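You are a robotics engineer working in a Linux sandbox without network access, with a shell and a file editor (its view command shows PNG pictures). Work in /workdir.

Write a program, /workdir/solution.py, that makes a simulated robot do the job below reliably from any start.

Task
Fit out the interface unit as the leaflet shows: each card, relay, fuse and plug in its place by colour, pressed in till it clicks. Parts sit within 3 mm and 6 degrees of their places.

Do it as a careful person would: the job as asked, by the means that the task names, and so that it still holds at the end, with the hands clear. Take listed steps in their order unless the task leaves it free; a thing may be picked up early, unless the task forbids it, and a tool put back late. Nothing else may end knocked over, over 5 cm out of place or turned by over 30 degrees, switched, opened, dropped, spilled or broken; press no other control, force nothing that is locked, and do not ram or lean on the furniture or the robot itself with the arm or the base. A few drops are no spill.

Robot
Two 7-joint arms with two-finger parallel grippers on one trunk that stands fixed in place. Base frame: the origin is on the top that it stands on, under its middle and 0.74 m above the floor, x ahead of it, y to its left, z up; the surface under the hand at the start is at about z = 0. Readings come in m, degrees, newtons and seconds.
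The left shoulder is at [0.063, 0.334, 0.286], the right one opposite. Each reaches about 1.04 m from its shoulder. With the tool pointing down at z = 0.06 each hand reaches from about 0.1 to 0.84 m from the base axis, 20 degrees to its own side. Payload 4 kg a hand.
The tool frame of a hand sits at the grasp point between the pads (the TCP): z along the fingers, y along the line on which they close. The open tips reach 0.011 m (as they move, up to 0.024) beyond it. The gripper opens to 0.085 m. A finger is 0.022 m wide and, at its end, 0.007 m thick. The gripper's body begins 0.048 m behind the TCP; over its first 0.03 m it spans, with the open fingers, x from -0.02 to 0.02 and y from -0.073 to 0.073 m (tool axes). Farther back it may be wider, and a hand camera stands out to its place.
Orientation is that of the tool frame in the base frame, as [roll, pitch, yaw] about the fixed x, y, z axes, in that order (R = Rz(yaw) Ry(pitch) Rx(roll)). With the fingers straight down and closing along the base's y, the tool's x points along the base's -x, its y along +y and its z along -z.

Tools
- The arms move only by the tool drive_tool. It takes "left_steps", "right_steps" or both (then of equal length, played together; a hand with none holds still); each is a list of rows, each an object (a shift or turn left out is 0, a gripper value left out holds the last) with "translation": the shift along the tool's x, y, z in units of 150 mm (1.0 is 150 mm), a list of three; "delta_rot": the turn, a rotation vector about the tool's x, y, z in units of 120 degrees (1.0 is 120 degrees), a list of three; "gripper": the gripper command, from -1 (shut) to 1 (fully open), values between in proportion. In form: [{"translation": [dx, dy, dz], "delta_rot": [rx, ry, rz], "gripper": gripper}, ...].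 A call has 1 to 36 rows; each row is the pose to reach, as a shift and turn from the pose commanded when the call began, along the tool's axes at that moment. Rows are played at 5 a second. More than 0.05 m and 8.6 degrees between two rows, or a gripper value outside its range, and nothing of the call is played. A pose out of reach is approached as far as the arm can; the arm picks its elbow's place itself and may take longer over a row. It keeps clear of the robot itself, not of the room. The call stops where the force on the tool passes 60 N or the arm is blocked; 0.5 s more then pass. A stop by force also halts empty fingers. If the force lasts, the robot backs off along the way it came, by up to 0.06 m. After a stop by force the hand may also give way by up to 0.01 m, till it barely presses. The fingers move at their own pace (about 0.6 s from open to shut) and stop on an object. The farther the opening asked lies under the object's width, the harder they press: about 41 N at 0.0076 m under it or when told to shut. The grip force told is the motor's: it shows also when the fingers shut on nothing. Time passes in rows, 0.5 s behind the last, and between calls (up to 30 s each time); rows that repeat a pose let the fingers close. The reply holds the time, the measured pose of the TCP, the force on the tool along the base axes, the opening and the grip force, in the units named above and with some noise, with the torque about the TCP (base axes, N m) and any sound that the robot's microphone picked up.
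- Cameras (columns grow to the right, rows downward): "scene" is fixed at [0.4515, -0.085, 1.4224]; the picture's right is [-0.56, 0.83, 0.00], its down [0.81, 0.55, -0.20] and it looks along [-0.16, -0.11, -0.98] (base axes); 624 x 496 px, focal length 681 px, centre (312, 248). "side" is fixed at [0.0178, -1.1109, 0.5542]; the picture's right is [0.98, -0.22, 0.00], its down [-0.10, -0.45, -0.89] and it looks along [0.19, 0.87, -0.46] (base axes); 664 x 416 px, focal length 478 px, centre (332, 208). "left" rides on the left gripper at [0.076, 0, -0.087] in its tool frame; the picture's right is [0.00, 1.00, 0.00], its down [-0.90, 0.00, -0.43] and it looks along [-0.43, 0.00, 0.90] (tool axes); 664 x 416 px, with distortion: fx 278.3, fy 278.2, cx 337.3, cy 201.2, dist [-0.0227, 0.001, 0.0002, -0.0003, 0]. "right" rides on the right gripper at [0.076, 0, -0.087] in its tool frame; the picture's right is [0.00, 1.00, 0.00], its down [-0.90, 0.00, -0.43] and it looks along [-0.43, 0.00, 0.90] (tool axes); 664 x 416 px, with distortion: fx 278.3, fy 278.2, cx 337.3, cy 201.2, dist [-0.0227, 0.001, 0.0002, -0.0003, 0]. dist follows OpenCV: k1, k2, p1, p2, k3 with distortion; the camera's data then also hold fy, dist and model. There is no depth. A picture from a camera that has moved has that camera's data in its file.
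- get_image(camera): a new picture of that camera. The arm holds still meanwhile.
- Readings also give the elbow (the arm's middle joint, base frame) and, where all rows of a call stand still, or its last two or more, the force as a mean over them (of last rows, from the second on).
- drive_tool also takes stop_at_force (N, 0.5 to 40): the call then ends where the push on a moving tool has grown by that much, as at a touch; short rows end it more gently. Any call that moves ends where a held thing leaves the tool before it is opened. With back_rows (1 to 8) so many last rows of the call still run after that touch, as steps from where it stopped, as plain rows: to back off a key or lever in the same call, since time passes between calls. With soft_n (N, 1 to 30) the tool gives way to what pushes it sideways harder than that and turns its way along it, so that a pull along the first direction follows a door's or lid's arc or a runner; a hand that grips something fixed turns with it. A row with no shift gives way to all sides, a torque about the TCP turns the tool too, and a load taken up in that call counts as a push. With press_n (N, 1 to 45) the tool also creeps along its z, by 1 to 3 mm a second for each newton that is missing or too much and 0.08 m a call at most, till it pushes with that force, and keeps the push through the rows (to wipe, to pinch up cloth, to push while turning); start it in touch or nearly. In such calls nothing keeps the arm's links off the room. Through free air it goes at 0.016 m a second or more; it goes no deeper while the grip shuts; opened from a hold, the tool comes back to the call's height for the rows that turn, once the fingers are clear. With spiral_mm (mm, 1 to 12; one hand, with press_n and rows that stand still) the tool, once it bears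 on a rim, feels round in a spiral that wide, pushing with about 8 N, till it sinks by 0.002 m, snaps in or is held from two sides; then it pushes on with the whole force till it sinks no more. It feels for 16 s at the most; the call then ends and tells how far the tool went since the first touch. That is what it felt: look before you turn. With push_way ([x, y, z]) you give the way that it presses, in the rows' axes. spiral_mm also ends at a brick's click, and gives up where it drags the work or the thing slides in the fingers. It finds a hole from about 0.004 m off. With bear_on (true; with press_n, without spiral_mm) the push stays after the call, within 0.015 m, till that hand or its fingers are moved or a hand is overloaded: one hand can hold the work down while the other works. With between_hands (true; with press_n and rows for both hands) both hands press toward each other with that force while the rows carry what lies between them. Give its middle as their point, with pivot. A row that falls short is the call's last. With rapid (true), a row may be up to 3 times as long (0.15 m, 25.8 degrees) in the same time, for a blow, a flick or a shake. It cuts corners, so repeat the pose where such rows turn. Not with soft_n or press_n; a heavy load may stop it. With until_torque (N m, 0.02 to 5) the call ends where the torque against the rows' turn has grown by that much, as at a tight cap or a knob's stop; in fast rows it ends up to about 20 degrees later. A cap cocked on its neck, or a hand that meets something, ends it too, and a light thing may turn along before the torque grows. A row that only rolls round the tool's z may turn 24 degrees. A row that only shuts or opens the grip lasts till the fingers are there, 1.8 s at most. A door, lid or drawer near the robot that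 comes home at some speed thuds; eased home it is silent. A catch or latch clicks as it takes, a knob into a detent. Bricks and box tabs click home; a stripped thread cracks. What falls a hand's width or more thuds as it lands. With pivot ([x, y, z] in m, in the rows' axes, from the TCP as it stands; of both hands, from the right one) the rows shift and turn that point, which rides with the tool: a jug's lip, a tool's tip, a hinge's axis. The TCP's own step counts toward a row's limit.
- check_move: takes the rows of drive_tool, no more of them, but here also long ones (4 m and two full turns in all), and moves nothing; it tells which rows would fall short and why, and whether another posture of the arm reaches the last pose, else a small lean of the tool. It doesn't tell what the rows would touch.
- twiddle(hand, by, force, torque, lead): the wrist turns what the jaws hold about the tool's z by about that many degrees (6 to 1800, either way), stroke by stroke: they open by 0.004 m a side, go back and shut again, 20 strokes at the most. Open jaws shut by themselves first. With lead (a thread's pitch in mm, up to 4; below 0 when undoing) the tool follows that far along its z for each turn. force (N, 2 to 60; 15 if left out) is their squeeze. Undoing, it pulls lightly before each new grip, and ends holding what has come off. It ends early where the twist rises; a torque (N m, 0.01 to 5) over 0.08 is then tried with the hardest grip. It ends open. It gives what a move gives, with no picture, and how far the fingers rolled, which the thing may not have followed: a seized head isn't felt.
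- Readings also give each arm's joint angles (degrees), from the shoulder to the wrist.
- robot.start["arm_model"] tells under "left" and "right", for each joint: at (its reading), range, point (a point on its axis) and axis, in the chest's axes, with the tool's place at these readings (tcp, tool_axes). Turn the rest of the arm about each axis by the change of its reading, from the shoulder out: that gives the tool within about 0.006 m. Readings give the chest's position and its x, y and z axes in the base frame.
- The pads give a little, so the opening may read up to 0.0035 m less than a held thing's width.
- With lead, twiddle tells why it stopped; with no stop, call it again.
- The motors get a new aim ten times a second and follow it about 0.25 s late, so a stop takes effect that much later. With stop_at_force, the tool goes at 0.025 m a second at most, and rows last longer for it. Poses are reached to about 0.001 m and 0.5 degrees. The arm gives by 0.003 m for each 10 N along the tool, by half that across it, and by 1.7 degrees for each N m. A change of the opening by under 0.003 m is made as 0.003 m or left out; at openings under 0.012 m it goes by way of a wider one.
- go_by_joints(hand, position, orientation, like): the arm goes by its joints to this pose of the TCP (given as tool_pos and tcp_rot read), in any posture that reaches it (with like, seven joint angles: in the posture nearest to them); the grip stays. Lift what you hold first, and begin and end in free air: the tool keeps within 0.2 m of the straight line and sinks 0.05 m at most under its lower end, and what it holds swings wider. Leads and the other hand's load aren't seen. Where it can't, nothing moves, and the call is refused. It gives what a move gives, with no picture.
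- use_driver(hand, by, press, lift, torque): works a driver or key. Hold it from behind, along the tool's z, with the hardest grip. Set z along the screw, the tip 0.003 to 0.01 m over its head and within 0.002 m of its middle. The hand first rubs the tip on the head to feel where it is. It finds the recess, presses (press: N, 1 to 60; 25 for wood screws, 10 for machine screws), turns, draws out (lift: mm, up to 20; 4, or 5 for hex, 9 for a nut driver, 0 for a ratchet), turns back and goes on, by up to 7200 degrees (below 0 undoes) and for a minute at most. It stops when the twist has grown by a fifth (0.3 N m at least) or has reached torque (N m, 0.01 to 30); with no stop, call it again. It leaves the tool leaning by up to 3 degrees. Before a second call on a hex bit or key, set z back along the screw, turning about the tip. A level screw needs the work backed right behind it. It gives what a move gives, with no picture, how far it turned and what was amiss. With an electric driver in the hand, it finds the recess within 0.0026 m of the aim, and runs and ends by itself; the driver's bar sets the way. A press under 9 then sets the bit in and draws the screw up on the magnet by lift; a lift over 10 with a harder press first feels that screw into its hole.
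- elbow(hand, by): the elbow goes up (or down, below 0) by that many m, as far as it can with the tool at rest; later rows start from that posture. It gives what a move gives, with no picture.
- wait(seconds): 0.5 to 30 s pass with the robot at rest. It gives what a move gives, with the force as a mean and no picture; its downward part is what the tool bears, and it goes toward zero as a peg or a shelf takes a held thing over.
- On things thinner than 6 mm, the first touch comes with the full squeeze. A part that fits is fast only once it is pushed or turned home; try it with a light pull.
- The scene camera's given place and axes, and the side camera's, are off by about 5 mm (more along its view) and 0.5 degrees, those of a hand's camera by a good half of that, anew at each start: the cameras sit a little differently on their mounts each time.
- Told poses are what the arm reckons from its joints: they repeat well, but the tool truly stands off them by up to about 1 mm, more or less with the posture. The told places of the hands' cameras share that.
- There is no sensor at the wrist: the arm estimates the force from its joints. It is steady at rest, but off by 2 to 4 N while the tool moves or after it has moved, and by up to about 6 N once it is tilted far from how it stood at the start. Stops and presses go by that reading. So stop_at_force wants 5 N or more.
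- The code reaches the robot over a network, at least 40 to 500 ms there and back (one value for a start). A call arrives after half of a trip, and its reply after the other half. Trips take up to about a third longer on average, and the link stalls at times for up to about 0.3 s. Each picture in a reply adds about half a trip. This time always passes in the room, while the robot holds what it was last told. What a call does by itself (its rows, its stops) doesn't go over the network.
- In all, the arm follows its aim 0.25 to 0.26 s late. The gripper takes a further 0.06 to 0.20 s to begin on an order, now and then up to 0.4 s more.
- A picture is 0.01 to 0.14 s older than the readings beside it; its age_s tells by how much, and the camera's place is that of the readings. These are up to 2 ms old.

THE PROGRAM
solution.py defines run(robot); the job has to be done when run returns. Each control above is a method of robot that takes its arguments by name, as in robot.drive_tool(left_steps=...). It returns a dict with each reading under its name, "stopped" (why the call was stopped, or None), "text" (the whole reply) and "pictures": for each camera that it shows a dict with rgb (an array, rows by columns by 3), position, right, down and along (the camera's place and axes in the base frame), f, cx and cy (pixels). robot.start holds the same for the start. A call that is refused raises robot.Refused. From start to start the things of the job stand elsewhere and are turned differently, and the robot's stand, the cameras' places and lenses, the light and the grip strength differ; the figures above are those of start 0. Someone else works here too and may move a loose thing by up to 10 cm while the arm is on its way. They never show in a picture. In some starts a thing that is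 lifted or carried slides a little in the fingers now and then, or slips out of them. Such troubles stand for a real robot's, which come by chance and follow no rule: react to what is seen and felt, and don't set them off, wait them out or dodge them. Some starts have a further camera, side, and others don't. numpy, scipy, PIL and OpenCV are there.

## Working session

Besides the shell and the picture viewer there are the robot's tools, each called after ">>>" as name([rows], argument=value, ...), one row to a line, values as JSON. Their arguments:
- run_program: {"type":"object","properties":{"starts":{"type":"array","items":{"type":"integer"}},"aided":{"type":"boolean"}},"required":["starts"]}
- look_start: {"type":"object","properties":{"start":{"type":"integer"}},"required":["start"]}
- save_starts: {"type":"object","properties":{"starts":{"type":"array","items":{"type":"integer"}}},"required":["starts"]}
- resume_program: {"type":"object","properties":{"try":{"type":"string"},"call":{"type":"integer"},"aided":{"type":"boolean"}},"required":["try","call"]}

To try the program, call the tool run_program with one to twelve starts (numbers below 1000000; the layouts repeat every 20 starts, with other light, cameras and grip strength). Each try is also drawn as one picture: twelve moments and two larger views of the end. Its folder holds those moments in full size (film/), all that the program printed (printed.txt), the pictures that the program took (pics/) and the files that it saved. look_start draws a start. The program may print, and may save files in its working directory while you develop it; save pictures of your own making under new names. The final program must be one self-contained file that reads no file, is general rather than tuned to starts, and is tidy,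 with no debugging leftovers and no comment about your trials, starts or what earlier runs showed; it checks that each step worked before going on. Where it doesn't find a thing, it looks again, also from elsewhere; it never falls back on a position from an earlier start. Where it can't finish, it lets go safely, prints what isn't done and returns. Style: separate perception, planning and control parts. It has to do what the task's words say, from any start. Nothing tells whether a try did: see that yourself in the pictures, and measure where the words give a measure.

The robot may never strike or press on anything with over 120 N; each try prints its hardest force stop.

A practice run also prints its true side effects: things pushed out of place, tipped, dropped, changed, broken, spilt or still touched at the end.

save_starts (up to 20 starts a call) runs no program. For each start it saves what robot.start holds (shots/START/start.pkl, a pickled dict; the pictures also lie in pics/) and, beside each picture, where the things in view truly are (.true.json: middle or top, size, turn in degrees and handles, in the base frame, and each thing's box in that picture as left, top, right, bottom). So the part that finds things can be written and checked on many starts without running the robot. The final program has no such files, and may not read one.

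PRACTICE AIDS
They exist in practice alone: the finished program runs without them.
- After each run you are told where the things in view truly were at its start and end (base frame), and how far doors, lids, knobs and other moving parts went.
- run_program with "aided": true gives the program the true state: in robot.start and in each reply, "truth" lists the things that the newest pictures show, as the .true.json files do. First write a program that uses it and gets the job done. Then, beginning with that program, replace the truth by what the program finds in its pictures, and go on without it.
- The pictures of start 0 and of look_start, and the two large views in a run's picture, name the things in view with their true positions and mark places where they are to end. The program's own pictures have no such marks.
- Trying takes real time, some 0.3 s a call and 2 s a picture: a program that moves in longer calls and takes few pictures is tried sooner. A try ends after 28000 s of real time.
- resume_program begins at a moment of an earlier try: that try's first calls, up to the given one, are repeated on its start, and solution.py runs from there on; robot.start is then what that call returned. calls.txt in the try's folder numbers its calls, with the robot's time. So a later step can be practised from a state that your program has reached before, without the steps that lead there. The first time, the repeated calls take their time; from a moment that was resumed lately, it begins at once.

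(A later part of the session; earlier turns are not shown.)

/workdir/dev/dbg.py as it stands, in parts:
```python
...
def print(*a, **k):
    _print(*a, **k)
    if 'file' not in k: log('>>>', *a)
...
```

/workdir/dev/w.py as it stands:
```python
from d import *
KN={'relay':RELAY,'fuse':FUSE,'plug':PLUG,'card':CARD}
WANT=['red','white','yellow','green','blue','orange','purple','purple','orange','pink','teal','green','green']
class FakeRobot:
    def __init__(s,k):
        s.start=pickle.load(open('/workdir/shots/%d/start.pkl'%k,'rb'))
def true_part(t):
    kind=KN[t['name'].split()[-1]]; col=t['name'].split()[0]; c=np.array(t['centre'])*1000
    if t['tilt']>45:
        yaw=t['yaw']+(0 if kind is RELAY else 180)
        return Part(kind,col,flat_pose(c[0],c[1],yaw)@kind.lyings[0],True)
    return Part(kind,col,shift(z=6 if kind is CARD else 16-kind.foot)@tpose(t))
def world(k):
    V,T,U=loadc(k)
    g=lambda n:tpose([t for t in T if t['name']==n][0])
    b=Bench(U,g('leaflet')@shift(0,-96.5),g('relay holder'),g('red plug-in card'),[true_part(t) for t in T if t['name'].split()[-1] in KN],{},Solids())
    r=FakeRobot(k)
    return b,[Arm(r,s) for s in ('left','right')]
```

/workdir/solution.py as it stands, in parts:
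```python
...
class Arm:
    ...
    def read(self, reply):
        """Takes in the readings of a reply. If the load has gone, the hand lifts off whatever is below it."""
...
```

>>> run_program(starts=[281,282,283,284,285,286,287,288,289,290,291,292])

```text
start 281: the program ran to its end; ended at 1017 s after 476 calls; force stops 0; side effects: none; picture: runs/056_start281/film.png
truly, at the start (base frame, m): red plug-in card middle [0.227, 0.312, 0.067], turned -115.0 degrees; white plug-in card middle [0.193, 0.24, 0.067], turned -115.0 degrees; yellow plug-in card middle [0.261, 0.385, 0.067], turned -115.0 degrees; green plug-in card middle [0.21, 0.276, 0.067], turned -115.0 degrees; blue plug-in card middle [0.244, 0.349, 0.067], turned -115.0 degrees; orange relay middle [0.423, -0.345, 0.011], turned -78.0 degrees; purple relay middle [0.332, -0.221, 0.03], turned -90.0 degrees; purple relay middle [0.332, -0.267, 0.03], turned -90.0 degrees; orange relay middle [0.461, -0.444, 0.011], turned -103.0 degrees; pink fuse middle [0.189, -0.397, 0.005], turned 5.0 degrees; teal fuse middle [0.268, -0.267, 0.022], turned -90.0 degrees; green terminal plug middle [0.268, -0.221, 0.022], turned -90.0 degrees; green terminal plug middle [0.184, -0.266, 0.008], turned -141.0 degrees; leaflet middle [0.554, -0.055, 0.133], turned -106.0 degrees; relay holder middle [0.3, -0.29, 0.008], turned -90.0 degrees
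truly, at the end (base frame, m): red plug-in card middle [0.32, 0.161, 0.077], turned -90.0 degrees; white plug-in card middle [0.32, 0.135, 0.077], turned -90.0 degrees; yellow plug-in card middle [0.32, 0.11, 0.077], turned -90.0 degrees; green plug-in card middle [0.32, 0.085, 0.077], turned -90.0 degrees; blue plug-in card middle [0.32, 0.059, 0.077], turned -90.0 degrees; orange relay middle [0.354, -0.002, 0.047], turned -89.0 degrees; purple relay middle [0.354, -0.042, 0.047], turned -90.0 degrees; purple relay middle [0.354, -0.082, 0.047], turned -89.0 degrees; orange relay middle [0.354, -0.122, 0.047], turned -90.0 degrees; pink fuse middle [0.28, -0.002, 0.033], turned -90.0 degrees; teal fuse middle [0.28, -0.042, 0.033], turned -90.0 degrees; green terminal plug middle [0.28, -0.082, 0.032], turned -90.0 degrees; green terminal plug middle [0.28, -0.122, 0.032], turned -89.0 degrees
Done: every part has clicked in and shows in its place.

start 282: the program ran to its end; ended at 1091 s after 547 calls; force stops 0; side effects: none; picture: runs/056_start282/film.png
truly, at the start (base frame, m): red plug-in card middle [0.258, 0.354, 0.067], turned -96.0 degrees; white plug-in card middle [0.25, 0.275, 0.067], turned -96.0 degrees; yellow plug-in card middle [0.267, 0.434, 0.067], turned -96.0 degrees; green plug-in card middle [0.254, 0.314, 0.067], turned -96.0 degrees; blue plug-in card middle [0.262, 0.394, 0.067], turned -96.0 degrees; orange relay middle [0.332, -0.299, 0.03], turned -90.0 degrees; purple relay middle [0.332, -0.207, 0.03], turned -90.0 degrees; purple relay middle [0.332, -0.253, 0.03], turned -90.0 degrees; orange relay middle [0.428, -0.26, 0.011], turned 60.0 degrees; pink fuse middle [0.205, -0.428, 0.005],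 turned 40.0 degrees; teal fuse middle [0.203, -0.238, 0.005], turned 1.0 degrees; green terminal plug middle [0.268, -0.207, 0.022], turned -90.0 degrees; green terminal plug middle [0.14, -0.247, 0.008], turned 10.0 degrees; leaflet middle [0.569, -0.119, 0.133], turned -90.0 degrees; relay holder middle [0.3, -0.276, 0.008], turned -90.0 degrees; card holder middle [0.258, 0.356, 0.02], turned -96.0 degrees
truly, at the end (base frame, m): red plug-in card middle [0.32, 0.161, 0.077], turned -90.0 degrees; white plug-in card middle [0.32, 0.135, 0.077], turned -90.0 degrees; yellow plug-in card middle [0.32, 0.11, 0.077], turned -90.0 degrees; green plug-in card middle [0.32, 0.084, 0.077], turned -90.0 degrees; blue plug-in card middle [0.32, 0.059, 0.077], turned -90.0 degrees; orange relay middle [0.354, -0.002, 0.047], turned -90.0 degrees; purple relay middle [0.354, -0.042, 0.047], turned -89.0 degrees; purple relay middle [0.354, -0.082, 0.047], turned -90.0 degrees; orange relay middle [0.354, -0.122, 0.047], turned -90.0 degrees; pink fuse middle [0.28, -0.002, 0.033], turned -90.0 degrees; teal fuse middle [0.28, -0.042, 0.033], turned -90.0 degrees; green terminal plug middle [0.28, -0.082, 0.032], turned -90.0 degrees; green terminal plug middle [0.28, -0.122, 0.032], turned 90.0 degrees
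Setback: the white card has slipped out of the fingers.
Done: every part has clicked in and shows in its place.

start 283: the program ran to its end; ended at 1060 s after 502 calls; force stops 0; side effects: none; picture: runs/056_start283/film.png
truly, at the start (base frame, m): red plug-in card middle [0.355, 0.546, 0.067], turned -86.0 degrees; white plug-in card middle [0.361, 0.466, 0.067], turned -86.0 degrees; yellow plug-in card middle [0.35, 0.626, 0.067], turned -86.0 degrees; green plug-in card middle [0.358, 0.506, 0.067], turned -86.0 degrees; blue plug-in card middle [0.352, 0.586, 0.067], turned -86.0 degrees; orange relay middle [0.332, -0.113, 0.03], turned -90.0 degrees; purple relay middle [0.399, -0.02, 0.011], turned -149.0 degrees; purple relay middle [0.332, -0.067, 0.03], turned -90.0 degrees; orange relay middle [0.337, -0.203, 0.011], turned 158.0 degrees; pink fuse middle [0.131, -0.204, 0.005], turned -148.0 degrees; teal fuse middle [0.131, -0.017, 0.005], turned -50.0 degrees; green terminal plug middle [0.181, 0.101, 0.008], turned -177.0 degrees; green terminal plug middle [0.101, -0.095, 0.008], turned 137.0 degrees; card holder middle [0.355, 0.548, 0.02], turned -86.0 degrees; leaflet middle [0.581, -0.003, 0.133], turned -91.0 degrees; relay holder middle [0.3, -0.09, 0.008], turned -90.0 degrees
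truly, at the end (base frame, m): red plug-in card middle [0.32, 0.361, 0.077], turned -90.0 degrees; white plug-in card middle [0.32, 0.335, 0.077], turned -90.0 degrees; yellow plug-in card middle [0.32, 0.31, 0.077], turned -90.0 degrees; green plug-in card middle [0.32, 0.285, 0.077], turned -90.0 degrees; blue plug-in card middle [0.32, 0.259, 0.077], turned -90.0 degrees; orange relay middle [0.354, 0.198, 0.047], turned -90.0 degrees; purple relay middle [0.354, 0.118, 0.047], turned -90.0 degrees; purple relay middle [0.354, 0.158, 0.047], turned -90.0 degrees; orange relay middle [0.354, 0.078, 0.047], turned -89.0 degrees; pink fuse middle [0.28, 0.198, 0.033], turned -90.0 degrees; teal fuse middle [0.28, 0.158, 0.033], turned -90.0 degrees; green terminal plug middle [0.28, 0.078, 0.032], turned -91.0 degrees; green terminal plug middle [0.28, 0.118, 0.032], turned -91.0 degrees
Done: every part has clicked in and shows in its place.

start 284: the program ran to its end; ended at 1099 s after 501 calls; force stops 0; side effects: none; picture: runs/056_start284/film.png
truly, at the start (base frame, m): red plug-in card middle [0.214, 0.557, 0.067], turned -59.0 degrees; white plug-in card middle [0.255, 0.488, 0.067], turned -59.0 degrees; yellow plug-in card middle [0.173, 0.625, 0.067], turned -59.0 degrees; green plug-in card middle [0.235, 0.523, 0.067], turned -59.0 degrees; blue plug-in card middle [0.193, 0.591, 0.067], turned -59.0 degrees; orange relay middle [0.401, -0.091, 0.011], turned 72.0 degrees; purple relay middle [0.42, 0.002, 0.011], turned 76.0 degrees; purple relay middle [0.332, -0.067, 0.03], turned -90.0 degrees; orange relay middle [0.24, -0.288, 0.011], turned 100.0 degrees; pink fuse middle [0.218, -0.157, 0.005], turned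 147.0 degrees; teal fuse middle [0.268, -0.067, 0.022], turned -90.0 degrees; green terminal plug middle [0.121, 0.088, 0.008], turned 70.0 degrees; green terminal plug middle [0.268, -0.113, 0.022], turned -90.0 degrees; leaflet middle [0.573, 0.059, 0.133], turned -93.0 degrees; relay holder middle [0.3, -0.09, 0.008], turned -90.0 degrees; card holder middle [0.213, 0.558, 0.02], turned -59.0 degrees
truly, at the end (base frame, m): red plug-in card middle [0.32, 0.361, 0.077], turned -90.0 degrees; white plug-in card middle [0.32, 0.335, 0.077], turned -90.0 degrees; yellow plug-in card middle [0.32, 0.31, 0.077], turned -90.0 degrees; green plug-in card middle [0.32, 0.285, 0.077], turned -90.0 degrees; blue plug-in card middle [0.32, 0.259, 0.077], turned -90.0 degrees; orange relay middle [0.354, 0.078, 0.047], turned -90.0 degrees; purple relay middle [0.354, 0.118, 0.047], turned -89.0 degrees; purple relay middle [0.354, 0.158, 0.047], turned -90.0 degrees; orange relay middle [0.354, 0.198, 0.047], turned -90.0 degrees; pink fuse middle [0.28, 0.198, 0.033], turned -90.0 degrees; teal fuse middle [0.28, 0.158, 0.033], turned -90.0 degrees; green terminal plug middle [0.28, 0.078, 0.032], turned -90.0 degrees; green terminal plug middle [0.28, 0.118, 0.032], turned -90.0 degrees
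Done: every part has clicked in and shows in its place.

start 285: the program ran to its end; ended at 989 s after 498 calls; force stops 0; side effects: none; picture: runs/056_start285/film.png
truly, at the start (base frame, m): red plug-in card middle [0.431, 0.428, 0.067], turned -87.0 degrees; white plug-in card middle [0.435, 0.349, 0.067], turned -87.0 degrees; yellow plug-in card middle [0.426, 0.508, 0.067], turned -87.0 degrees; green plug-in card middle [0.433, 0.388, 0.067], turned -87.0 degrees; blue plug-in card middle [0.428, 0.468, 0.067], turned -87.0 degrees; orange relay middle [0.407, -0.206, 0.011], turned -165.0 degrees; purple relay middle [0.237, -0.102, 0.03], turned -76.0 degrees; purple relay middle [0.395, -0.114, 0.011], turned -97.0 degrees; orange relay middle [0.368, -0.318, 0.011], turned -75.0 degrees; pink fuse middle [0.208, -0.252, 0.022], turned -76.0 degrees; teal fuse middle [0.186, -0.162, 0.022], turned -76.0 degrees; green terminal plug middle [0.175, -0.118, 0.022], turned -76.0 degrees; green terminal plug middle [0.197, -0.207, 0.022], turned -76.0 degrees; leaflet middle [0.574, -0.095, 0.133], turned -89.0 degrees; card holder middle [0.431, 0.43, 0.02], turned -87.0 degrees; relay holder middle [0.223, -0.177, 0.008], turned -76.0 degrees
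truly, at the end (base frame, m): red plug-in card middle [0.32, 0.261, 0.077], turned -90.0 degrees; white plug-in card middle [0.32, 0.235, 0.077], turned -90.0 degrees; yellow plug-in card middle [0.32, 0.21, 0.077], turned -90.0 degrees; green plug-in card middle [0.32, 0.185, 0.077], turned -90.0 degrees; blue plug-in card middle [0.32, 0.159, 0.077], turned -90.0 degrees; orange relay middle [0.354, 0.098, 0.047], turned -90.0 degrees; purple relay middle [0.354, 0.058, 0.047], turned -90.0 degrees; purple relay middle [0.354, 0.018, 0.047], turned -90.0 degrees; orange relay middle [0.354, -0.022, 0.047], turned -90.0 degrees; pink fuse middle [0.28, 0.098, 0.033], turned -91.0 degrees; teal fuse middle [0.28, 0.058, 0.033], turned -90.0 degrees; green terminal plug middle [0.28, 0.018, 0.032], turned -91.0 degrees; green terminal plug middle [0.28, -0.022, 0.032], turned -90.0 degrees
Setback: the fingers did not close properly on the purple relay.
Done: every part has clicked in and shows in its place.

start 286: the program ran to its end; ended at 1174 s after 552 calls; force stops 0; side effects: none; picture: runs/056_start286/film.png
truly, at the start (base frame, m): red plug-in card middle [0.334, 0.45, 0.067], turned -109.0 degrees; white plug-in card middle [0.307, 0.374, 0.067], turned -109.0 degrees; yellow plug-in card middle [0.36, 0.525, 0.067], turned -109.0 degrees; green plug-in card middle [0.32, 0.412, 0.067], turned -109.0 degrees; blue plug-in card middle [0.347, 0.488, 0.067], turned -109.0 degrees; orange relay middle [0.447, -0.215, 0.011], turned -42.0 degrees; purple relay middle [0.144, -0.084, 0.03], turned -58.0 degrees; purple relay middle [0.33, -0.073, 0.011], turned -58.0 degrees; orange relay middle [0.339, -0.273, 0.011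], turned -24.0 degrees; pink fuse middle [0.163, -0.235, 0.022], turned -58.0 degrees; teal fuse middle [0.114, -0.157, 0.022], turned -58.0 degrees; green terminal plug middle [0.09, -0.118, 0.022], turned -58.0 degrees; green terminal plug middle [0.138, -0.196, 0.022], turned -58.0 degrees; card holder middle [0.334, 0.451, 0.02], turned -109.0 degrees; leaflet middle [0.543, 0.079, 0.133], turned -95.0 degrees; relay holder middle [0.153, -0.159, 0.008], turned -58.0 degrees
truly, at the end (base frame, m): red plug-in card middle [0.27, 0.311, 0.077], turned -90.0 degrees; white plug-in card middle [0.27, 0.285, 0.077], turned -90.0 degrees; yellow plug-in card middle [0.27, 0.26, 0.077], turned -90.0 degrees; green plug-in card middle [0.27, 0.235, 0.077], turned -90.0 degrees; blue plug-in card middle [0.27, 0.209, 0.077], turned -90.0 degrees; orange relay middle [0.304, 0.028, 0.047], turned -89.0 degrees; purple relay middle [0.304, 0.108, 0.047], turned -90.0 degrees; purple relay middle [0.304, 0.068, 0.047], turned -90.0 degrees; orange relay middle [0.304, 0.148, 0.047], turned -91.0 degrees; pink fuse middle [0.23, 0.148, 0.033], turned -90.0 degrees; teal fuse middle [0.23, 0.108, 0.033], turned -90.0 degrees; green terminal plug middle [0.23, 0.068, 0.032], turned -90.0 degrees; green terminal plug middle [0.23, 0.028, 0.032], turned -90.0 degrees
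Setback: the orange relay has slipped out of the fingers.
Done: every part has clicked in and shows in its place.

start 287: the program ran to its end; ended at 980 s after 508 calls; force stops 0; side effects: none; picture: runs/056_start287/film.png
truly, at the start (base frame, m): red plug-in card middle [0.204, 0.124, 0.067], turned -115.0 degrees; white plug-in card middle [0.17, 0.051, 0.067], turned -115.0 degrees; yellow plug-in card middle [0.238, 0.196, 0.067], turned -115.0 degrees; green plug-in card middle [0.187, 0.088, 0.067], turned -115.0 degrees; blue plug-in card middle [0.221, 0.16, 0.067], turned -115.0 degrees; orange relay middle [0.285, -0.496, 0.03], turned -120.0 degrees; purple relay middle [0.416, -0.4, 0.011], turned -85.0 degrees; purple relay middle [0.308, -0.456, 0.03], turned -120.0 degrees; orange relay middle [0.438, -0.568, 0.011], turned 42.0 degrees; pink fuse middle [0.201, -0.624, 0.005], turned -67.0 degrees; teal fuse middle [0.252, -0.425, 0.022], turned -120.0 degrees; green terminal plug middle [0.275, -0.385, 0.022], turned -120.0 degrees; green terminal plug middle [0.23, -0.465, 0.022], turned -120.0 degrees; relay holder middle [0.269, -0.461, 0.008], turned -120.0 degrees; leaflet middle [0.592, -0.322, 0.133], turned -93.0 degrees
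truly, at the end (base frame, m): red plug-in card middle [0.32, -0.039, 0.077], turned -90.0 degrees; white plug-in card middle [0.32, -0.065, 0.077], turned -90.0 degrees; yellow plug-in card middle [0.32, -0.09, 0.077], turned -90.0 degrees; green plug-in card middle [0.32, -0.115, 0.077], turned -90.0 degrees; blue plug-in card middle [0.32, -0.141, 0.077], turned -90.0 degrees; orange relay middle [0.354, -0.202, 0.047], turned -90.0 degrees; purple relay middle [0.354, -0.282, 0.047], turned -90.0 degrees; purple relay middle [0.354, -0.242, 0.047], turned -90.0 degrees; orange relay middle [0.354, -0.322, 0.047], turned -90.0 degrees; pink fuse middle [0.28, -0.202, 0.033], turned -90.0 degrees; teal fuse middle [0.28, -0.242, 0.033], turned -90.0 degrees; green terminal plug middle [0.28, -0.282, 0.032], turned -90.0 degrees; green terminal plug middle [0.28, -0.322, 0.032], turned -90.0 degrees
Done: every part has clicked in and shows in its place.

start 288: the program ran to its end; ended at 920 s after 492 calls; force stops 0; side effects: none; picture: runs/056_start288/film.png
truly, at the start (base frame, m): red plug-in card middle [0.206, 0.153, 0.067], turned -117.0 degrees; white plug-in card middle [0.169, 0.082, 0.067], turned -117.0 degrees; yellow plug-in card middle [0.243, 0.224, 0.067], turned -117.0 degrees; green plug-in card middle [0.187, 0.117, 0.067], turned -117.0 degrees; blue plug-in card middle [0.224, 0.188, 0.067], turned -117.0 degrees; orange relay middle [0.357, -0.508, 0.03], turned -90.0 degrees; purple relay middle [0.357, -0.416, 0.03], turned -90.0 degrees; purple relay middle [0.357, -0.462, 0.03], turned -90.0 degrees; orange relay middle [0.336, -0.648, 0.011], turned -70.0 degrees; pink fuse middle [0.217, -0.551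, 0.005], turned -45.0 degrees; teal fuse middle [0.122, -0.381, 0.005], turned 95.0 degrees; green terminal plug middle [0.217, -0.426, 0.008], turned -134.0 degrees; green terminal plug middle [0.293, -0.508, 0.022], turned -90.0 degrees; leaflet middle [0.536, -0.432, 0.133], turned -82.0 degrees; relay holder middle [0.325, -0.485, 0.008], turned -90.0 degrees
truly, at the end (base frame, m): red plug-in card middle [0.32, -0.039, 0.077], turned -90.0 degrees; white plug-in card middle [0.32, -0.065, 0.077], turned -90.0 degrees; yellow plug-in card middle [0.32, -0.09, 0.077], turned -90.0 degrees; green plug-in card middle [0.32, -0.115, 0.077], turned -90.0 degrees; blue plug-in card middle [0.32, -0.141, 0.077], turned -90.0 degrees; orange relay middle [0.354, -0.202, 0.047], turned -90.0 degrees; purple relay middle [0.354, -0.282, 0.047], turned -90.0 degrees; purple relay middle [0.354, -0.242, 0.047], turned -90.0 degrees; orange relay middle [0.354, -0.322, 0.047], turned -90.0 degrees; pink fuse middle [0.28, -0.202, 0.033], turned -90.0 degrees; teal fuse middle [0.28, -0.242, 0.033], turned -90.0 degrees; green terminal plug middle [0.28, -0.322, 0.032], turned -90.0 degrees; green terminal plug middle [0.28, -0.282, 0.033], turned -90.0 degrees
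Done: every part has clicked in and shows in its place.

start 289: the program ran to its end; ended at 1311 s after 581 calls; force stops 0; side effects: none; picture: runs/056_start289/film.png
truly, at the start (base frame, m): red plug-in card middle [0.34, 0.414, 0.067], turned -67.0 degrees; white plug-in card middle [0.371, 0.341, 0.067], turned -67.0 degrees; yellow plug-in card middle [0.308, 0.488, 0.067], turned -67.0 degrees; green plug-in card middle [0.355, 0.377, 0.067], turned -67.0 degrees; blue plug-in card middle [0.324, 0.451, 0.067], turned -67.0 degrees; orange relay middle [0.434, -0.267, 0.011], turned 126.0 degrees; purple relay middle [0.332, -0.121, 0.03], turned -90.0 degrees; purple relay middle [0.406, -0.194, 0.011], turned -107.0 degrees; orange relay middle [0.378, -0.337, 0.011], turned -33.0 degrees; pink fuse middle [0.27, -0.325, 0.005], turned 143.0 degrees; teal fuse middle [0.268, -0.167, 0.022], turned -90.0 degrees; green terminal plug middle [0.111, -0.012, 0.008], turned -13.0 degrees; green terminal plug middle [0.268, -0.213, 0.022], turned -90.0 degrees; leaflet middle [0.58, -0.039, 0.133], turned -92.0 degrees; relay holder middle [0.3, -0.19, 0.008], turned -90.0 degrees; card holder middle [0.339, 0.416, 0.02], turned -67.0 degrees
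truly, at the end (base frame, m): red plug-in card middle [0.32, 0.261, 0.077], turned -90.0 degrees; white plug-in card middle [0.32, 0.235, 0.077], turned -90.0 degrees; yellow plug-in card middle [0.32, 0.21, 0.077], turned -90.0 degrees; green plug-in card middle [0.32, 0.184, 0.077], turned -90.0 degrees; blue plug-in card middle [0.32, 0.159, 0.077], turned -90.0 degrees; orange relay middle [0.354, 0.098, 0.047], turned -90.0 degrees; purple relay middle [0.354, 0.058, 0.047], turned -90.0 degrees; purple relay middle [0.354, 0.018, 0.047], turned -90.0 degrees; orange relay middle [0.354, -0.022, 0.047], turned -90.0 degrees; pink fuse middle [0.28, 0.098, 0.033], turned -90.0 degrees; teal fuse middle [0.28, 0.058, 0.033], turned -90.0 degrees; green terminal plug middle [0.28, -0.022, 0.032], turned -90.0 degrees; green terminal plug middle [0.28, 0.018, 0.032], turned -89.0 degrees
Setback: the fingers did not close properly on the pink fuse.
Setback: the teal fuse has given way in the fingers.
Done: every part has clicked in and shows in its place.

start 290: the program ran to its end; ended at 1235 s after 573 calls; force stops 0; side effects: none; picture: runs/056_start290/film.png
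truly, at the start (base frame, m): red plug-in card middle [0.227, 0.461, 0.067], turned -67.0 degrees; white plug-in card middle [0.258, 0.387, 0.067], turned -67.0 degrees; yellow plug-in card middle [0.196, 0.535, 0.067], turned -67.0 degrees; green plug-in card middle [0.243, 0.424, 0.067], turned -67.0 degrees; blue plug-in card middle [0.212, 0.498, 0.067], turned -67.0 degrees; orange relay middle [0.441, -0.154, 0.011], turned 87.0 degrees; purple relay middle [0.332, -0.121, 0.03], turned -90.0 degrees; purple relay middle [0.332, -0.167, 0.03], turned -90.0 degrees; orange relay middle [0.45, -0.262, 0.011], turned -118.0 degrees; pink fuse middle [0.108, -0.248, 0.005], turned 39.0 degrees; teal fuse middle [0.109, -0.123, 0.005], turned -116.0 degrees; green terminal plug middle [0.098, -0.034, 0.008], turned -42.0 degrees; green terminal plug middle [0.268, -0.213, 0.022], turned -90.0 degrees; leaflet middle [0.59, 0.043, 0.133], turned -90.0 degrees; card holder middle [0.227, 0.462, 0.02], turned -67.0 degrees; relay holder middle [0.3, -0.19, 0.008], turned -90.0 degrees
truly, at the end (base frame, m): red plug-in card middle [0.32, 0.261, 0.077], turned -90.0 degrees; white plug-in card middle [0.32, 0.235, 0.077], turned -90.0 degrees; yellow plug-in card middle [0.32, 0.21, 0.077], turned -90.0 degrees; green plug-in card middle [0.32, 0.185, 0.077], turned -90.0 degrees; blue plug-in card middle [0.32, 0.159, 0.077], turned -90.0 degrees; orange relay middle [0.354, 0.098, 0.047], turned -90.0 degrees; purple relay middle [0.354, 0.058, 0.047], turned -90.0 degrees; purple relay middle [0.354, 0.018, 0.047], turned -90.0 degrees; orange relay middle [0.354, -0.022, 0.047], turned -91.0 degrees; pink fuse middle [0.28, 0.098, 0.033], turned -90.0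 degrees; teal fuse middle [0.28, 0.058, 0.033], turned -89.0 degrees; green terminal plug middle [0.28, -0.022, 0.032], turned 90.0 degrees; green terminal plug middle [0.28, 0.018, 0.032], turned -90.0 degrees
Setback: the green plug has given way in the fingers.
Done: every part has clicked in and shows in its place.

start 291: the program ran to its end; ended at 1000 s after 491 calls; force stops 0; side effects: none; picture: runs/056_start291/film.png
truly, at the start (base frame, m): red plug-in card middle [0.291, 0.438, 0.067], turned -95.0 degrees; white plug-in card middle [0.283, 0.359, 0.067], turned -95.0 degrees; yellow plug-in card middle [0.298, 0.518, 0.067], turned -95.0 degrees; green plug-in card middle [0.287, 0.398, 0.067], turned -95.0 degrees; blue plug-in card middle [0.294, 0.478, 0.067], turned -95.0 degrees; orange relay middle [0.332, -0.213, 0.03], turned -90.0 degrees; purple relay middle [0.431, -0.127, 0.011], turned -98.0 degrees; purple relay middle [0.403, -0.189, 0.011], turned -155.0 degrees; orange relay middle [0.312, -0.348, 0.011], turned -3.0 degrees; pink fuse middle [0.096, -0.24, 0.005], turned -142.0 degrees; teal fuse middle [0.193, -0.234, 0.005], turned -41.0 degrees; green terminal plug middle [0.084, -0.105, 0.008], turned -177.0 degrees; green terminal plug middle [0.268, -0.213, 0.022], turned -90.0 degrees; leaflet middle [0.606, -0.003, 0.133], turned -93.0 degrees; card holder middle [0.291, 0.44, 0.02], turned -95.0 degrees; relay holder middle [0.3, -0.19, 0.008], turned -90.0 degrees
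truly, at the end (base frame, m): red plug-in card middle [0.32, 0.261, 0.077], turned -90.0 degrees; white plug-in card middle [0.32, 0.235, 0.077], turned -90.0 degrees; yellow plug-in card middle [0.32, 0.21, 0.077], turned -90.0 degrees; green plug-in card middle [0.32, 0.185, 0.077], turned -90.0 degrees; blue plug-in card middle [0.32, 0.159, 0.077], turned -90.0 degrees; orange relay middle [0.354, 0.098, 0.047], turned -90.0 degrees; purple relay middle [0.354, 0.018, 0.047], turned -90.0 degrees; purple relay middle [0.354, 0.058, 0.047], turned -89.0 degrees; orange relay middle [0.354, -0.022, 0.047], turned -90.0 degrees; pink fuse middle [0.28, 0.098, 0.033], turned -89.0 degrees; teal fuse middle [0.28, 0.058, 0.033], turned -89.0 degrees; green terminal plug middle [0.28, -0.022, 0.032], turned -90.0 degrees; green terminal plug middle [0.28, 0.018, 0.032], turned -90.0 degrees
Done: every part has clicked in and shows in its place.

start 292: the program ran to its end; ended at 1047 s after 485 calls; force stops 0; side effects: none; picture: runs/056_start292/film.png
truly, at the start (base frame, m): red plug-in card middle [0.261, 0.371, 0.067], turned -96.0 degrees; white plug-in card middle [0.252, 0.291, 0.067], turned -96.0 degrees; yellow plug-in card middle [0.269, 0.45, 0.067], turned -96.0 degrees; green plug-in card middle [0.257, 0.331, 0.067], turned -96.0 degrees; blue plug-in card middle [0.265, 0.411, 0.067], turned -96.0 degrees; orange relay middle [0.334, -0.293, 0.011], turned 101.0 degrees; purple relay middle [0.368, -0.159, 0.011], turned 12.0 degrees; purple relay middle [0.264, -0.169, 0.03], turned -94.0 degrees; orange relay middle [0.393, -0.258, 0.011], turned -146.0 degrees; pink fuse middle [0.168, -0.377, 0.005], turned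 134.0 degrees; teal fuse middle [0.2, -0.164, 0.022], turned -94.0 degrees; green terminal plug middle [0.204, -0.118, 0.022], turned -94.0 degrees; green terminal plug middle [0.197, -0.21, 0.022], turned -94.0 degrees; leaflet middle [0.582, -0.121, 0.133], turned -90.0 degrees; relay holder middle [0.23, -0.189, 0.008], turned -94.0 degrees; card holder middle [0.261, 0.373, 0.02], turned -96.0 degrees
truly, at the end (base frame, m): red plug-in card middle [0.32, 0.211, 0.077], turned -90.0 degrees; white plug-in card middle [0.32, 0.185, 0.077], turned -90.0 degrees; yellow plug-in card middle [0.32, 0.16, 0.077], turned -90.0 degrees; green plug-in card middle [0.32, 0.135, 0.077], turned -90.0 degrees; blue plug-in card middle [0.32, 0.109, 0.077], turned -90.0 degrees; orange relay middle [0.354, 0.048, 0.047], turned -90.0 degrees; purple relay middle [0.354, -0.032, 0.047], turned -90.0 degrees; purple relay middle [0.354, 0.008, 0.047], turned -90.0 degrees; orange relay middle [0.354, -0.072, 0.047], turned -90.0 degrees; pink fuse middle [0.28, 0.048, 0.033], turned -90.0 degrees; teal fuse middle [0.28, 0.008, 0.033], turned -90.0 degrees; green terminal plug middle [0.28, -0.032, 0.032], turned -90.0 degrees; green terminal plug middle [0.28, -0.072, 0.032], turned -91.0 degrees
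Done: every part has clicked in and shows in its place.
```

View /workdir/runs/056_start282/film.png

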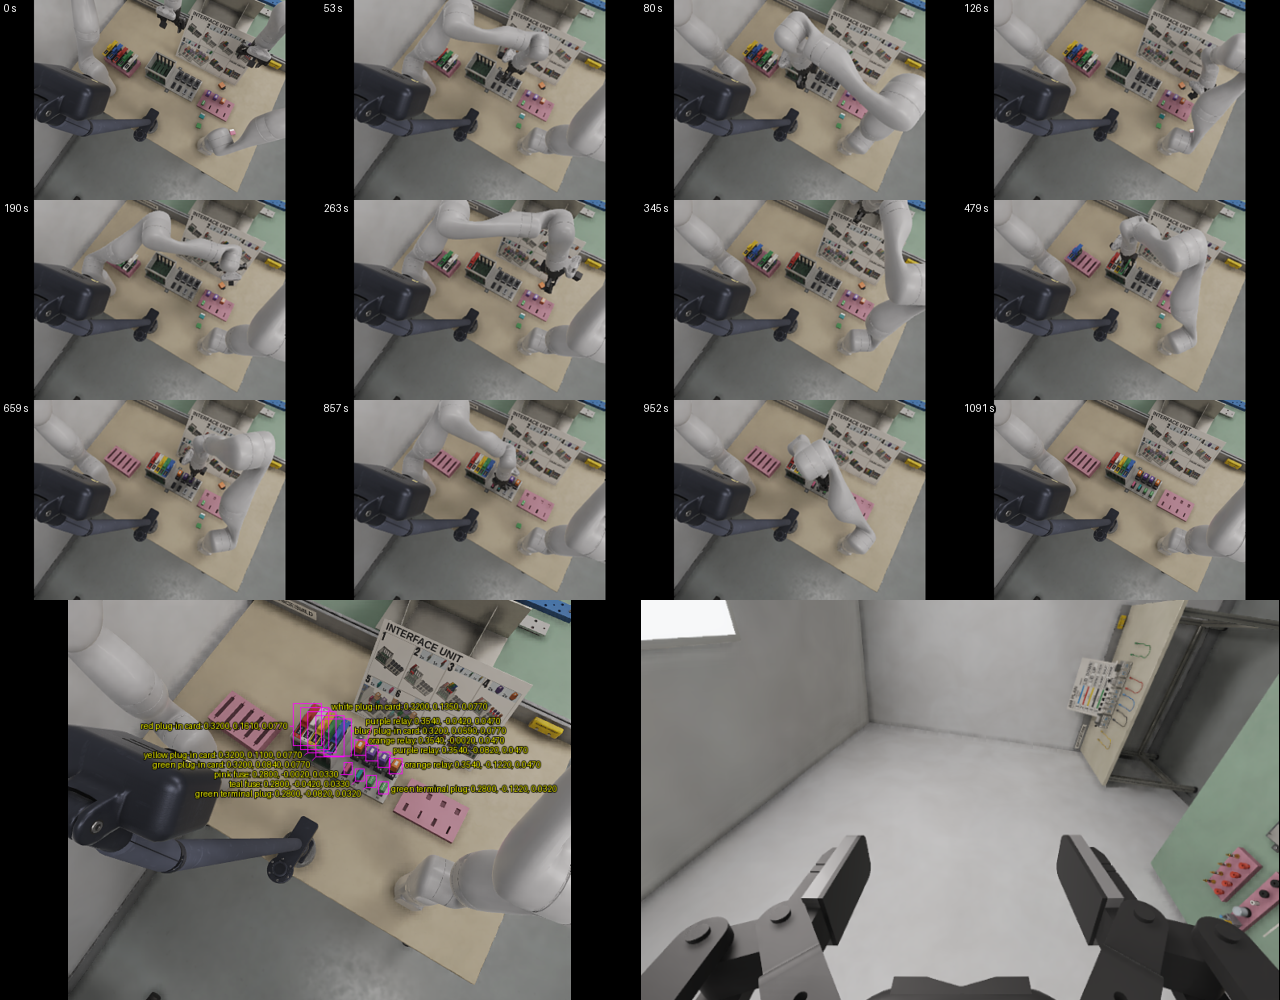

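```bash
cd /workdir && ls runs/056_start282 runs/056_start282/film | head -60; for s in 281 282 283 284 285 286 287 288 289 290 291 292; do echo "== $s"; cat runs/056_start$s/printed.txt; done
```

```text
runs/056_start282:
calls.txt
film
film.png
pics
printed.txt
solution.py

runs/056_start282/film:
00_0s.png
01_53s.png
02_80s.png
03_126s.png
04_190s.png
05_263s.png
06_345s.png
07_479s.png
08_659s.png
09_857s.png
10_952s.png
11_1091s.png
== 281
Done: every part has clicked in and shows in its place.
== 282
Setback: the white card has slipped out of the fingers.
Done: every part has clicked in and shows in its place.
== 283
Done: every part has clicked in and shows in its place.
== 284
Done: every part has clicked in and shows in its place.
== 285
Setback: the fingers did not close properly on the purple relay.
Done: every part has clicked in and shows in its place.
== 286
Setback: the orange relay has slipped out of the fingers.
Done: every part has clicked in and shows in its place.
== 287
Done: every part has clicked in and shows in its place.
== 288
Done: every part has clicked in and shows in its place.
== 289
Setback: the fingers did not close properly on the pink fuse.
Setback: the teal fuse has given way in the fingers.
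Done: every part has clicked in and shows in its place.
== 290
Setback: the green plug has given way in the fingers.
Done: every part has clicked in and shows in its place.
== 291
Done: every part has clicked in and shows in its place.
== 292
Done: every part has clicked in and shows in its place.
```

```bash
cd /workdir && cmp solution.py runs/056_start282/solution.py && echo same; head -5 runs/056_start282/calls.txt; for s in 281 282 283 284 285 286 287 288 289 290 291 292; do echo "$s thud: $(grep -c -i thud runs/056_start$s/calls.txt) snap: $(grep -c -i snap runs/056_start$s/calls.txt)"; done
python3 - <<'E'
import ast,re,collections
src=open('/workdir/solution.py').read()
t=ast.parse(src)
words=collections.Counter(re.findall(r'[A-Za-z_][A-Za-z_0-9]*',src))
names=set()
for n in ast.walk(t):
    if isinstance(n,(ast.FunctionDef,ast.ClassDef)): names.add(n.name)
    elif isinstance(n,ast.Name) and isinstance(n.ctx,ast.Store): names.add(n.id)
    elif isinstance(n,ast.alias): names.add(n.asname or n.name)
    elif isinstance(n,ast.Attribute) and isinstance(n.ctx,ast.Store): names.add(n.attr)
print('used once:',[n for n in names if words[n]==1])
print('max line',max(map(len,src.splitlines())))
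E
grep -n "print(" solution.py; grep -n "#" solution.py | grep -v "====" | head -120
```

```text
same
1 2.9 s go_by_joints
2 5.7 s go_by_joints
3 8.2 s go_by_joints
4 8.3 s get_image
5 11.7 s go_by_joints
281 thud: 0 snap: 0
282 thud: 0 snap: 0
283 thud: 0 snap: 0
284 thud: 0 snap: 0
285 thud: 0 snap: 0
286 thud: 0 snap: 0
287 thud: 0 snap: 0
288 thud: 0 snap: 0
289 thud: 0 snap: 0
290 thud: 0 snap: 0
291 thud: 0 snap: 0
292 thud: 0 snap: 0
used once: ['__len__', '__str__', '__getitem__', '__add__']
max line 120
2096:                print(f"Setback: {setback}.")
2136:                print(f"While leaving, {trouble}.")
2152:        print(f"Giving up: {trouble}.")
2155:        print(job.report())
24:# Geometry
216:# Models of the hardware. Seen from the front of a thing, x runs to the right, y to the back and z up.
251:        self.heart = np.average(bright[0], 0, bright[2])   # the middle of its coloured surface
253:        self.leanings = [self.resting(turn("y", 110) @ flip) for flip in HALF_TURNS]   # it sinks to lie when let go
255:        self.perches = [rest @ flip for rest in standings for flip in HALF_TURNS]   # on a narrow side
256:        self.rests = self.lyings[:1] + standings if symmetric else self.lyings       # all that look different
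296:CARD_SEAM = np.array([(0.9, y, 18.2) for y in range(-23, 36, 2)])   # where its connector meets its green board
297:# How a card stands in a slot: it leans, as a rule to its heavier side, to which a rack that is full seems shifted.
301:# The sockets of the unit in the order of the leaflet: the kind each takes and the pose of a part that sits home in it.
337:# The holder for the small parts, with the pose of a part that stands in each pocket.
345:# The rack for the cards, with the pose of a card in each slot.
356:# The leaflet on its stand, with the origin under the middle of its lower edge. On the sheet, y runs up the page.
358:PLAN = SHEET @ shift(151.5, 68)   # the drawing of the finished unit from above
370:# The bench as seen from the unit, which is bolted to its middle: its top, the wall at its left, the rail at its back.
374:IN_FRONT = flat_pose(320, 0, -90)   # the middle of the area in which the unit is looked for, facing the robot
376:# Room that is kept free while the things on the bench have not been located.
377:ROOM_FOR_BORDERS = BENCH_BORDERS.at(shift(y=-185) @ IN_FRONT)   # as near as the wall can be to the left shoulder
381:# The robot's own fixed parts: the two shoulder columns and the mast between them, behind which no arm may reach.
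429:# Perception: pictures
509:# Perception: colours, and searching for a shape by them
512:BENCH_TINT = np.array([0.05, 0.0, -0.11])   # log of the bench top's red, green and blue over its green, in white light
513:# For each paint: its hue, by how much the light may change that, and the saturation from which on a pixel is clearly
514:# not the bench or something grey.
679:# Perception: fitting a model to the edges in pictures
689:    seen: float = 0.0        # of the model's edges, those in view
690:    support: float = 0.0     # of the edges in view, those that showed
691:    agreement: float = 0.0   # of the surface in view, what has the right colour
791:# Perception: finding the things of the job
800:    loose: bool = False   # it does not stand properly in a pocket, slot or socket
801:    stray: bool = False   # it is loose and has come to rest on, in or against something else than the bench
939:    hold = kind.holds[0][1].poses[0, :3, 3]   # a part whose hold would be sunk in something is only a shadow there
992:    marked = np.flatnonzero(drops > 4.5)   # beyond the first of them lies only what shows behind the card
1014:# Perception: what is known about the bench
1024:    parts: list = field(default_factory=list)     # those that wait to be fitted
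1025:    fitted: dict = field(default_factory=dict)    # by the number of the socket
1084:# Planning: arm postures and routes
1088:PARKED = np.array([8.0, -5, 0, 45, 0, 45, 0])   # raised, and turned in a little to keep off the wall
1247:# Planning: where to look from
1288:# Planning: grips, and transfers of a part from one place to another
1291:GRIP_PLAY = 10.0     # how much wider than a part the fingers are as they come down around it
1292:LEAST_GAP = 2.0      # between the fingers and anything that they must not touch
1293:MOST_TILT = 58.0     # of the tool from the vertical
1294:PRESS_LIFT = 45.0    # from how high the shut fingers come down on a fitted part
1299:    pose: np.ndarray   # of the tool in the part's frame
1300:    axis: int          # of the part, along which the fingers close
1315:    staged: bool = False        # the target is a free place on the bench
1316:    onward: "Transfer" = None   # how the part is meant to get on from there
1533:# Control: one arm
1536:TOUCH = 9.0         # N, at which a descent stops
1537:LIGHT_PUSH = 18.0   # N, which a part bears on the rim of its socket without turning in the fingers
1538:TOP_PUSH = 26.0     # N, which rights a part that has clicked in aslant
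1541:MOST_TWIST = 5.0    # by which a load that is pushed into its socket may turn the tool
1542:MOST_OVERRUN = 6.0  # by which the tool may sink below where it would be with its load at home
1560:    part: Part          # with the pose from which it was taken
1561:    grip: np.ndarray    # the tool's pose in the part's frame, as last seen
1582:        self.load = None     # what the fingers hold
1583:        self.unit = None     # the unit's pose as this arm and its camera make it out
1584:        self.bumps = 0       # how often it has run into something unforeseen
1585:        self.popped = False  # a part has been heard to come out of its latch
1717:# Control: moving about and handling parts
1795:        offset = twist_of(inverse(goal) @ arm.pose) * (1, 0, 1, 0, 1, 0)   # what the closing fingers do not even out
1877:# Control: looking around
1880:# Stretches of the bench that one picture covers, in the unit's frame: middle, width, depth and the camera's distance.
1890:        self.slots = SLOTS       # those of the rack that are thought to hold a card
2046:# The job
2049:ROUNDS = 5     # over all sockets
2050:ATTEMPTS = 8   # at one step, each with a fresh look at the bench
2051:LAYINGS = 4    # how often in a row a part may be laid down to be taken in another way
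2059:        self.colours = []                       # for each socket, from the leaflet
2060:        self.tried = [[] for _ in SOCKETS]      # for each socket, the transfers begun so far
2061:        self.unsettled = set()                  # the sockets whose part has yet to be felt to sit fully home
2072:            if self.bench.fitted == before:   # else the work on a later part may have nudged an earlier one
```

```bash
cd /workdir && cat dev/track.py; sed -n '/^class Job/,$p' solution.py | head -420
```

```text
from w import *
import json,os
from PIL import Image
def views(run):
    d=glob.glob('/workdir/runs/%s*'%run)[0]
    calls=[l.split() for l in open(d+'/calls.txt') if 'get_image' in l]
    pics=sorted((f for f in os.listdir(d+'/pics') if f.endswith('.png') and not f.startswith('000')),key=lambda f:int(f.split('_')[0]))
    out=[]
    for c,f in zip(calls,pics):
        p=json.load(open(d+'/pics/'+f[:-4]+'.json')); p['rgb']=np.array(Image.open(d+'/pics/'+f).convert('RGB'))
        told=camera_pose(p); out.append((int(c[0]),float(c[1]),View(Camera.of(p),p['rgb'].astype(np.float32),told,told@inverse(CAMERA_MOUNT),85.0)))
    return out
if __name__=='__main__':
    run=sys.argv[1]; c=np.array(sys.argv[2:5],float); t0=float(sys.argv[5]); ims=[]
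    for n,t,v in views(run):
        dist=np.linalg.norm(v.eye-c)
        if t>t0 and v.camera.frames(v.pixels(c),20) and dist<480:
            sc=dist/60; uv=(v.pixels(c)+.5)*sc; raw=cv2.resize(v.image.astype(np.uint8),None,fx=sc,fy=sc,interpolation=cv2.INTER_CUBIC)
            x0=int(np.clip(uv[0]-200,0,raw.shape[1]-400)); y0=int(np.clip(uv[1]-200,0,raw.shape[0]-400))
            ims.append(label(raw[y0:y0+400,x0:x0+400].copy(),'#%d %.0fs'%(n,t)))
    print(len(ims)); save('/workdir/view/k.png',ims[-12:] if len(sys.argv)<7 else ims[:12],4)
class Job:
    def __init__(self, robot):
        self.crew = Crew(robot)
        self.bench = self.crew.bench
        self.surveyor = Surveyor(self.crew)
        self.colours = []                       # for each socket, from the leaflet
        self.tried = [[] for _ in SOCKETS]      # for each socket, the transfers begun so far
        self.unsettled = set()                  # the sockets whose part has yet to be felt to sit fully home

    def do(self):
        self.surveyor.find_unit()
        for arm in (self.crew.right, self.crew.left):
            self.surveyor.calibrate(arm)
        if not self.persist(self.read_leaflet):
            return
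        for _ in range(ROUNDS):
            before = dict(self.bench.fitted)
            self.go_round()
            if self.bench.fitted == before:   # else the work on a later part may have nudged an earlier one
                self.surveyor.check_unit()
            if self.bench.fitted == before:
                break

    def go_round(self):
        """Sees to each socket in turn, and goes back to those that are filled if a part is heard to come loose."""
        for number in range(len(SOCKETS)):
            self.persist(self.complete, number)
            if self.crew.heard_pop():
                for other in sorted(self.bench.fitted):
                    self.persist(self.complete, other)

    def persist(self, step, *arguments):
        """Tries a step till it works, starting anew with empty hands after each setback. Tells whether it worked."""
        setbacks = Counter()
        while setbacks.total() < ATTEMPTS and max(setbacks.values(), default=0) < ATTEMPTS / 2:
            try:
                self.crew.unload()
                if not self.surveyor.up_to_date:
                    self.surveyor.survey()
                step(*arguments)
                return True
            except Setback as setback:
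                print(f"Setback: {setback}.")
                setbacks[str(setback)] += 1
                self.surveyor.distrust()
        return False

    def read_leaflet(self):
        self.colours = self.surveyor.read_leaflet()

    def complete(self, number):
        """Fills a socket if it is empty, and presses its part down. A part that is not felt at home is struck off."""
        if number not in self.bench.fitted:
            self.fill(number)
        self.unsettled.add(number)
        if not self.crew.press_down(self.bench.fitted[number]):
            raise Setback(f"the top of the {self.bench.fitted.pop(number)} is not at the height of its place")
        self.unsettled.remove(number)

    def fill(self, number):
        """Brings a part of the right kind and colour into a socket, by way of the bench if it has to be turned."""
        (kind, seat), colour = SOCKETS[number], self.colours[number]
        for _ in range(LAYINGS + 1):
            parts = [part for part in self.bench.parts if part.kind is kind and part.colour == colour]
            strays = [part for part in parts if part.stray]
            transfer = choose_transfer(strays or parts, self.bench.unit @ seat, self.crew, self.tried[number])
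            if transfer is None:
                raise Setback(f"no {colour} {kind.name} can be {'reached' if parts else 'found'}")
            self.tried[number].append(transfer)
            self.crew.take(transfer)
            if not transfer.staged:
                self.bench.fitted[number] = self.crew.insert(transfer)
                return
            self.crew.lay_down(transfer)
        raise Setback(f"the {colour} {kind.name} cannot be turned to suit its socket")

    def leave(self):
        """Puts down whatever is still held, and folds the arms away."""
        for step in (self.crew.unload, *(partial(self.crew.park, arm) for arm in self.crew.arms)):
            try:
                step()
            except (Setback, Hazard) as trouble:
                print(f"While leaving, {trouble}.")

    def report(self):
        if not self.colours:
            return "Not done: no part is fitted."
        faults = dict.fromkeys(self.unsettled, "may not sit fully home")
        faults.update({number: "is not fitted" for number in range(len(SOCKETS)) if number not in self.bench.fitted})
        left = [f"the {self.colours[i]} {SOCKETS[i][0].name} for place {i + 1} {faults[i]}" for i in sorted(faults)]
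        return f"Not done: {'; '.join(left)}." if left else "Done: every part has clicked in and shows in its place."


def run(robot):
    job = Job(robot)
    try:
        job.do()
    except (Setback, Hazard) as trouble:
        print(f"Giving up: {trouble}.")
    finally:
        job.leave()
        print(job.report())
```

```bash
cd /workdir && python3 dev/track.py 056_start282 250 275 67 130 1 && cp view/k.png view/k282.png; python3 - <<'E'
from PIL import Image
import glob
fs=sorted(glob.glob('/workdir/runs/056_start286/film/*.png'))
print(fs)
E
grep -n -E "get_image" runs/056_start286/calls.txt | awk '{printf "%s@%s ", $1,$2}' | cut -c1-2500
```

```text
14
['/workdir/runs/056_start286/film/00_0s.png', '/workdir/runs/056_start286/film/01_41s.png', '/workdir/runs/056_start286/film/02_90s.png', '/workdir/runs/056_start286/film/03_146s.png', '/workdir/runs/056_start286/film/04_213s.png', '/workdir/runs/056_start286/film/05_297s.png', '/workdir/runs/056_start286/film/06_369s.png', '/workdir/runs/056_start286/film/07_513s.png', '/workdir/runs/056_start286/film/08_710s.png', '/workdir/runs/056_start286/film/09_881s.png', '/workdir/runs/056_start286/film/10_1031s.png', '/workdir/runs/056_start286/film/11_1174s.png']
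6:6@10.3 8:8@13.4 10:10@19.0 12:12@27.2 18:18@41.9 20:20@50.0 22:22@59.3 27:27@73.1 29:29@82.2 31:31@86.8 35:35@95.2 37:37@107.4 40:40@115.8 42:42@119.7 44:44@123.6 47:47@131.2 49:49@135.4 52:52@140.6 55:55@149.0 60:60@159.2 66:66@170.8 84:84@204.3 91:91@216.5 109:109@247.9 115:115@260.6 134:134@292.8 141:141@305.8 160:160@338.6 167:167@352.5 187:187@404.9 199:199@432.3 202:202@436.9 208:208@450.7 211:211@460.8 215:215@476.3 217:217@478.8 219:219@482.6 221:221@486.9 223:223@491.4 225:225@494.7 227:227@501.0 229:229@504.4 233:233@513.3 238:238@526.9 242:242@536.0 250:250@550.0 270:270@597.2 276:276@606.4 294:294@646.0 301:301@664.5 323:323@713.2 331:331@730.4 341:341@787.0 351:351@836.8 373:373@887.3 380:380@898.5 396:396@928.5 402:402@939.0 419:419@967.2 425:425@977.3 443:443@1008.8 449:449@1018.5 548:548@1164.4 550:550@1168.5 
```

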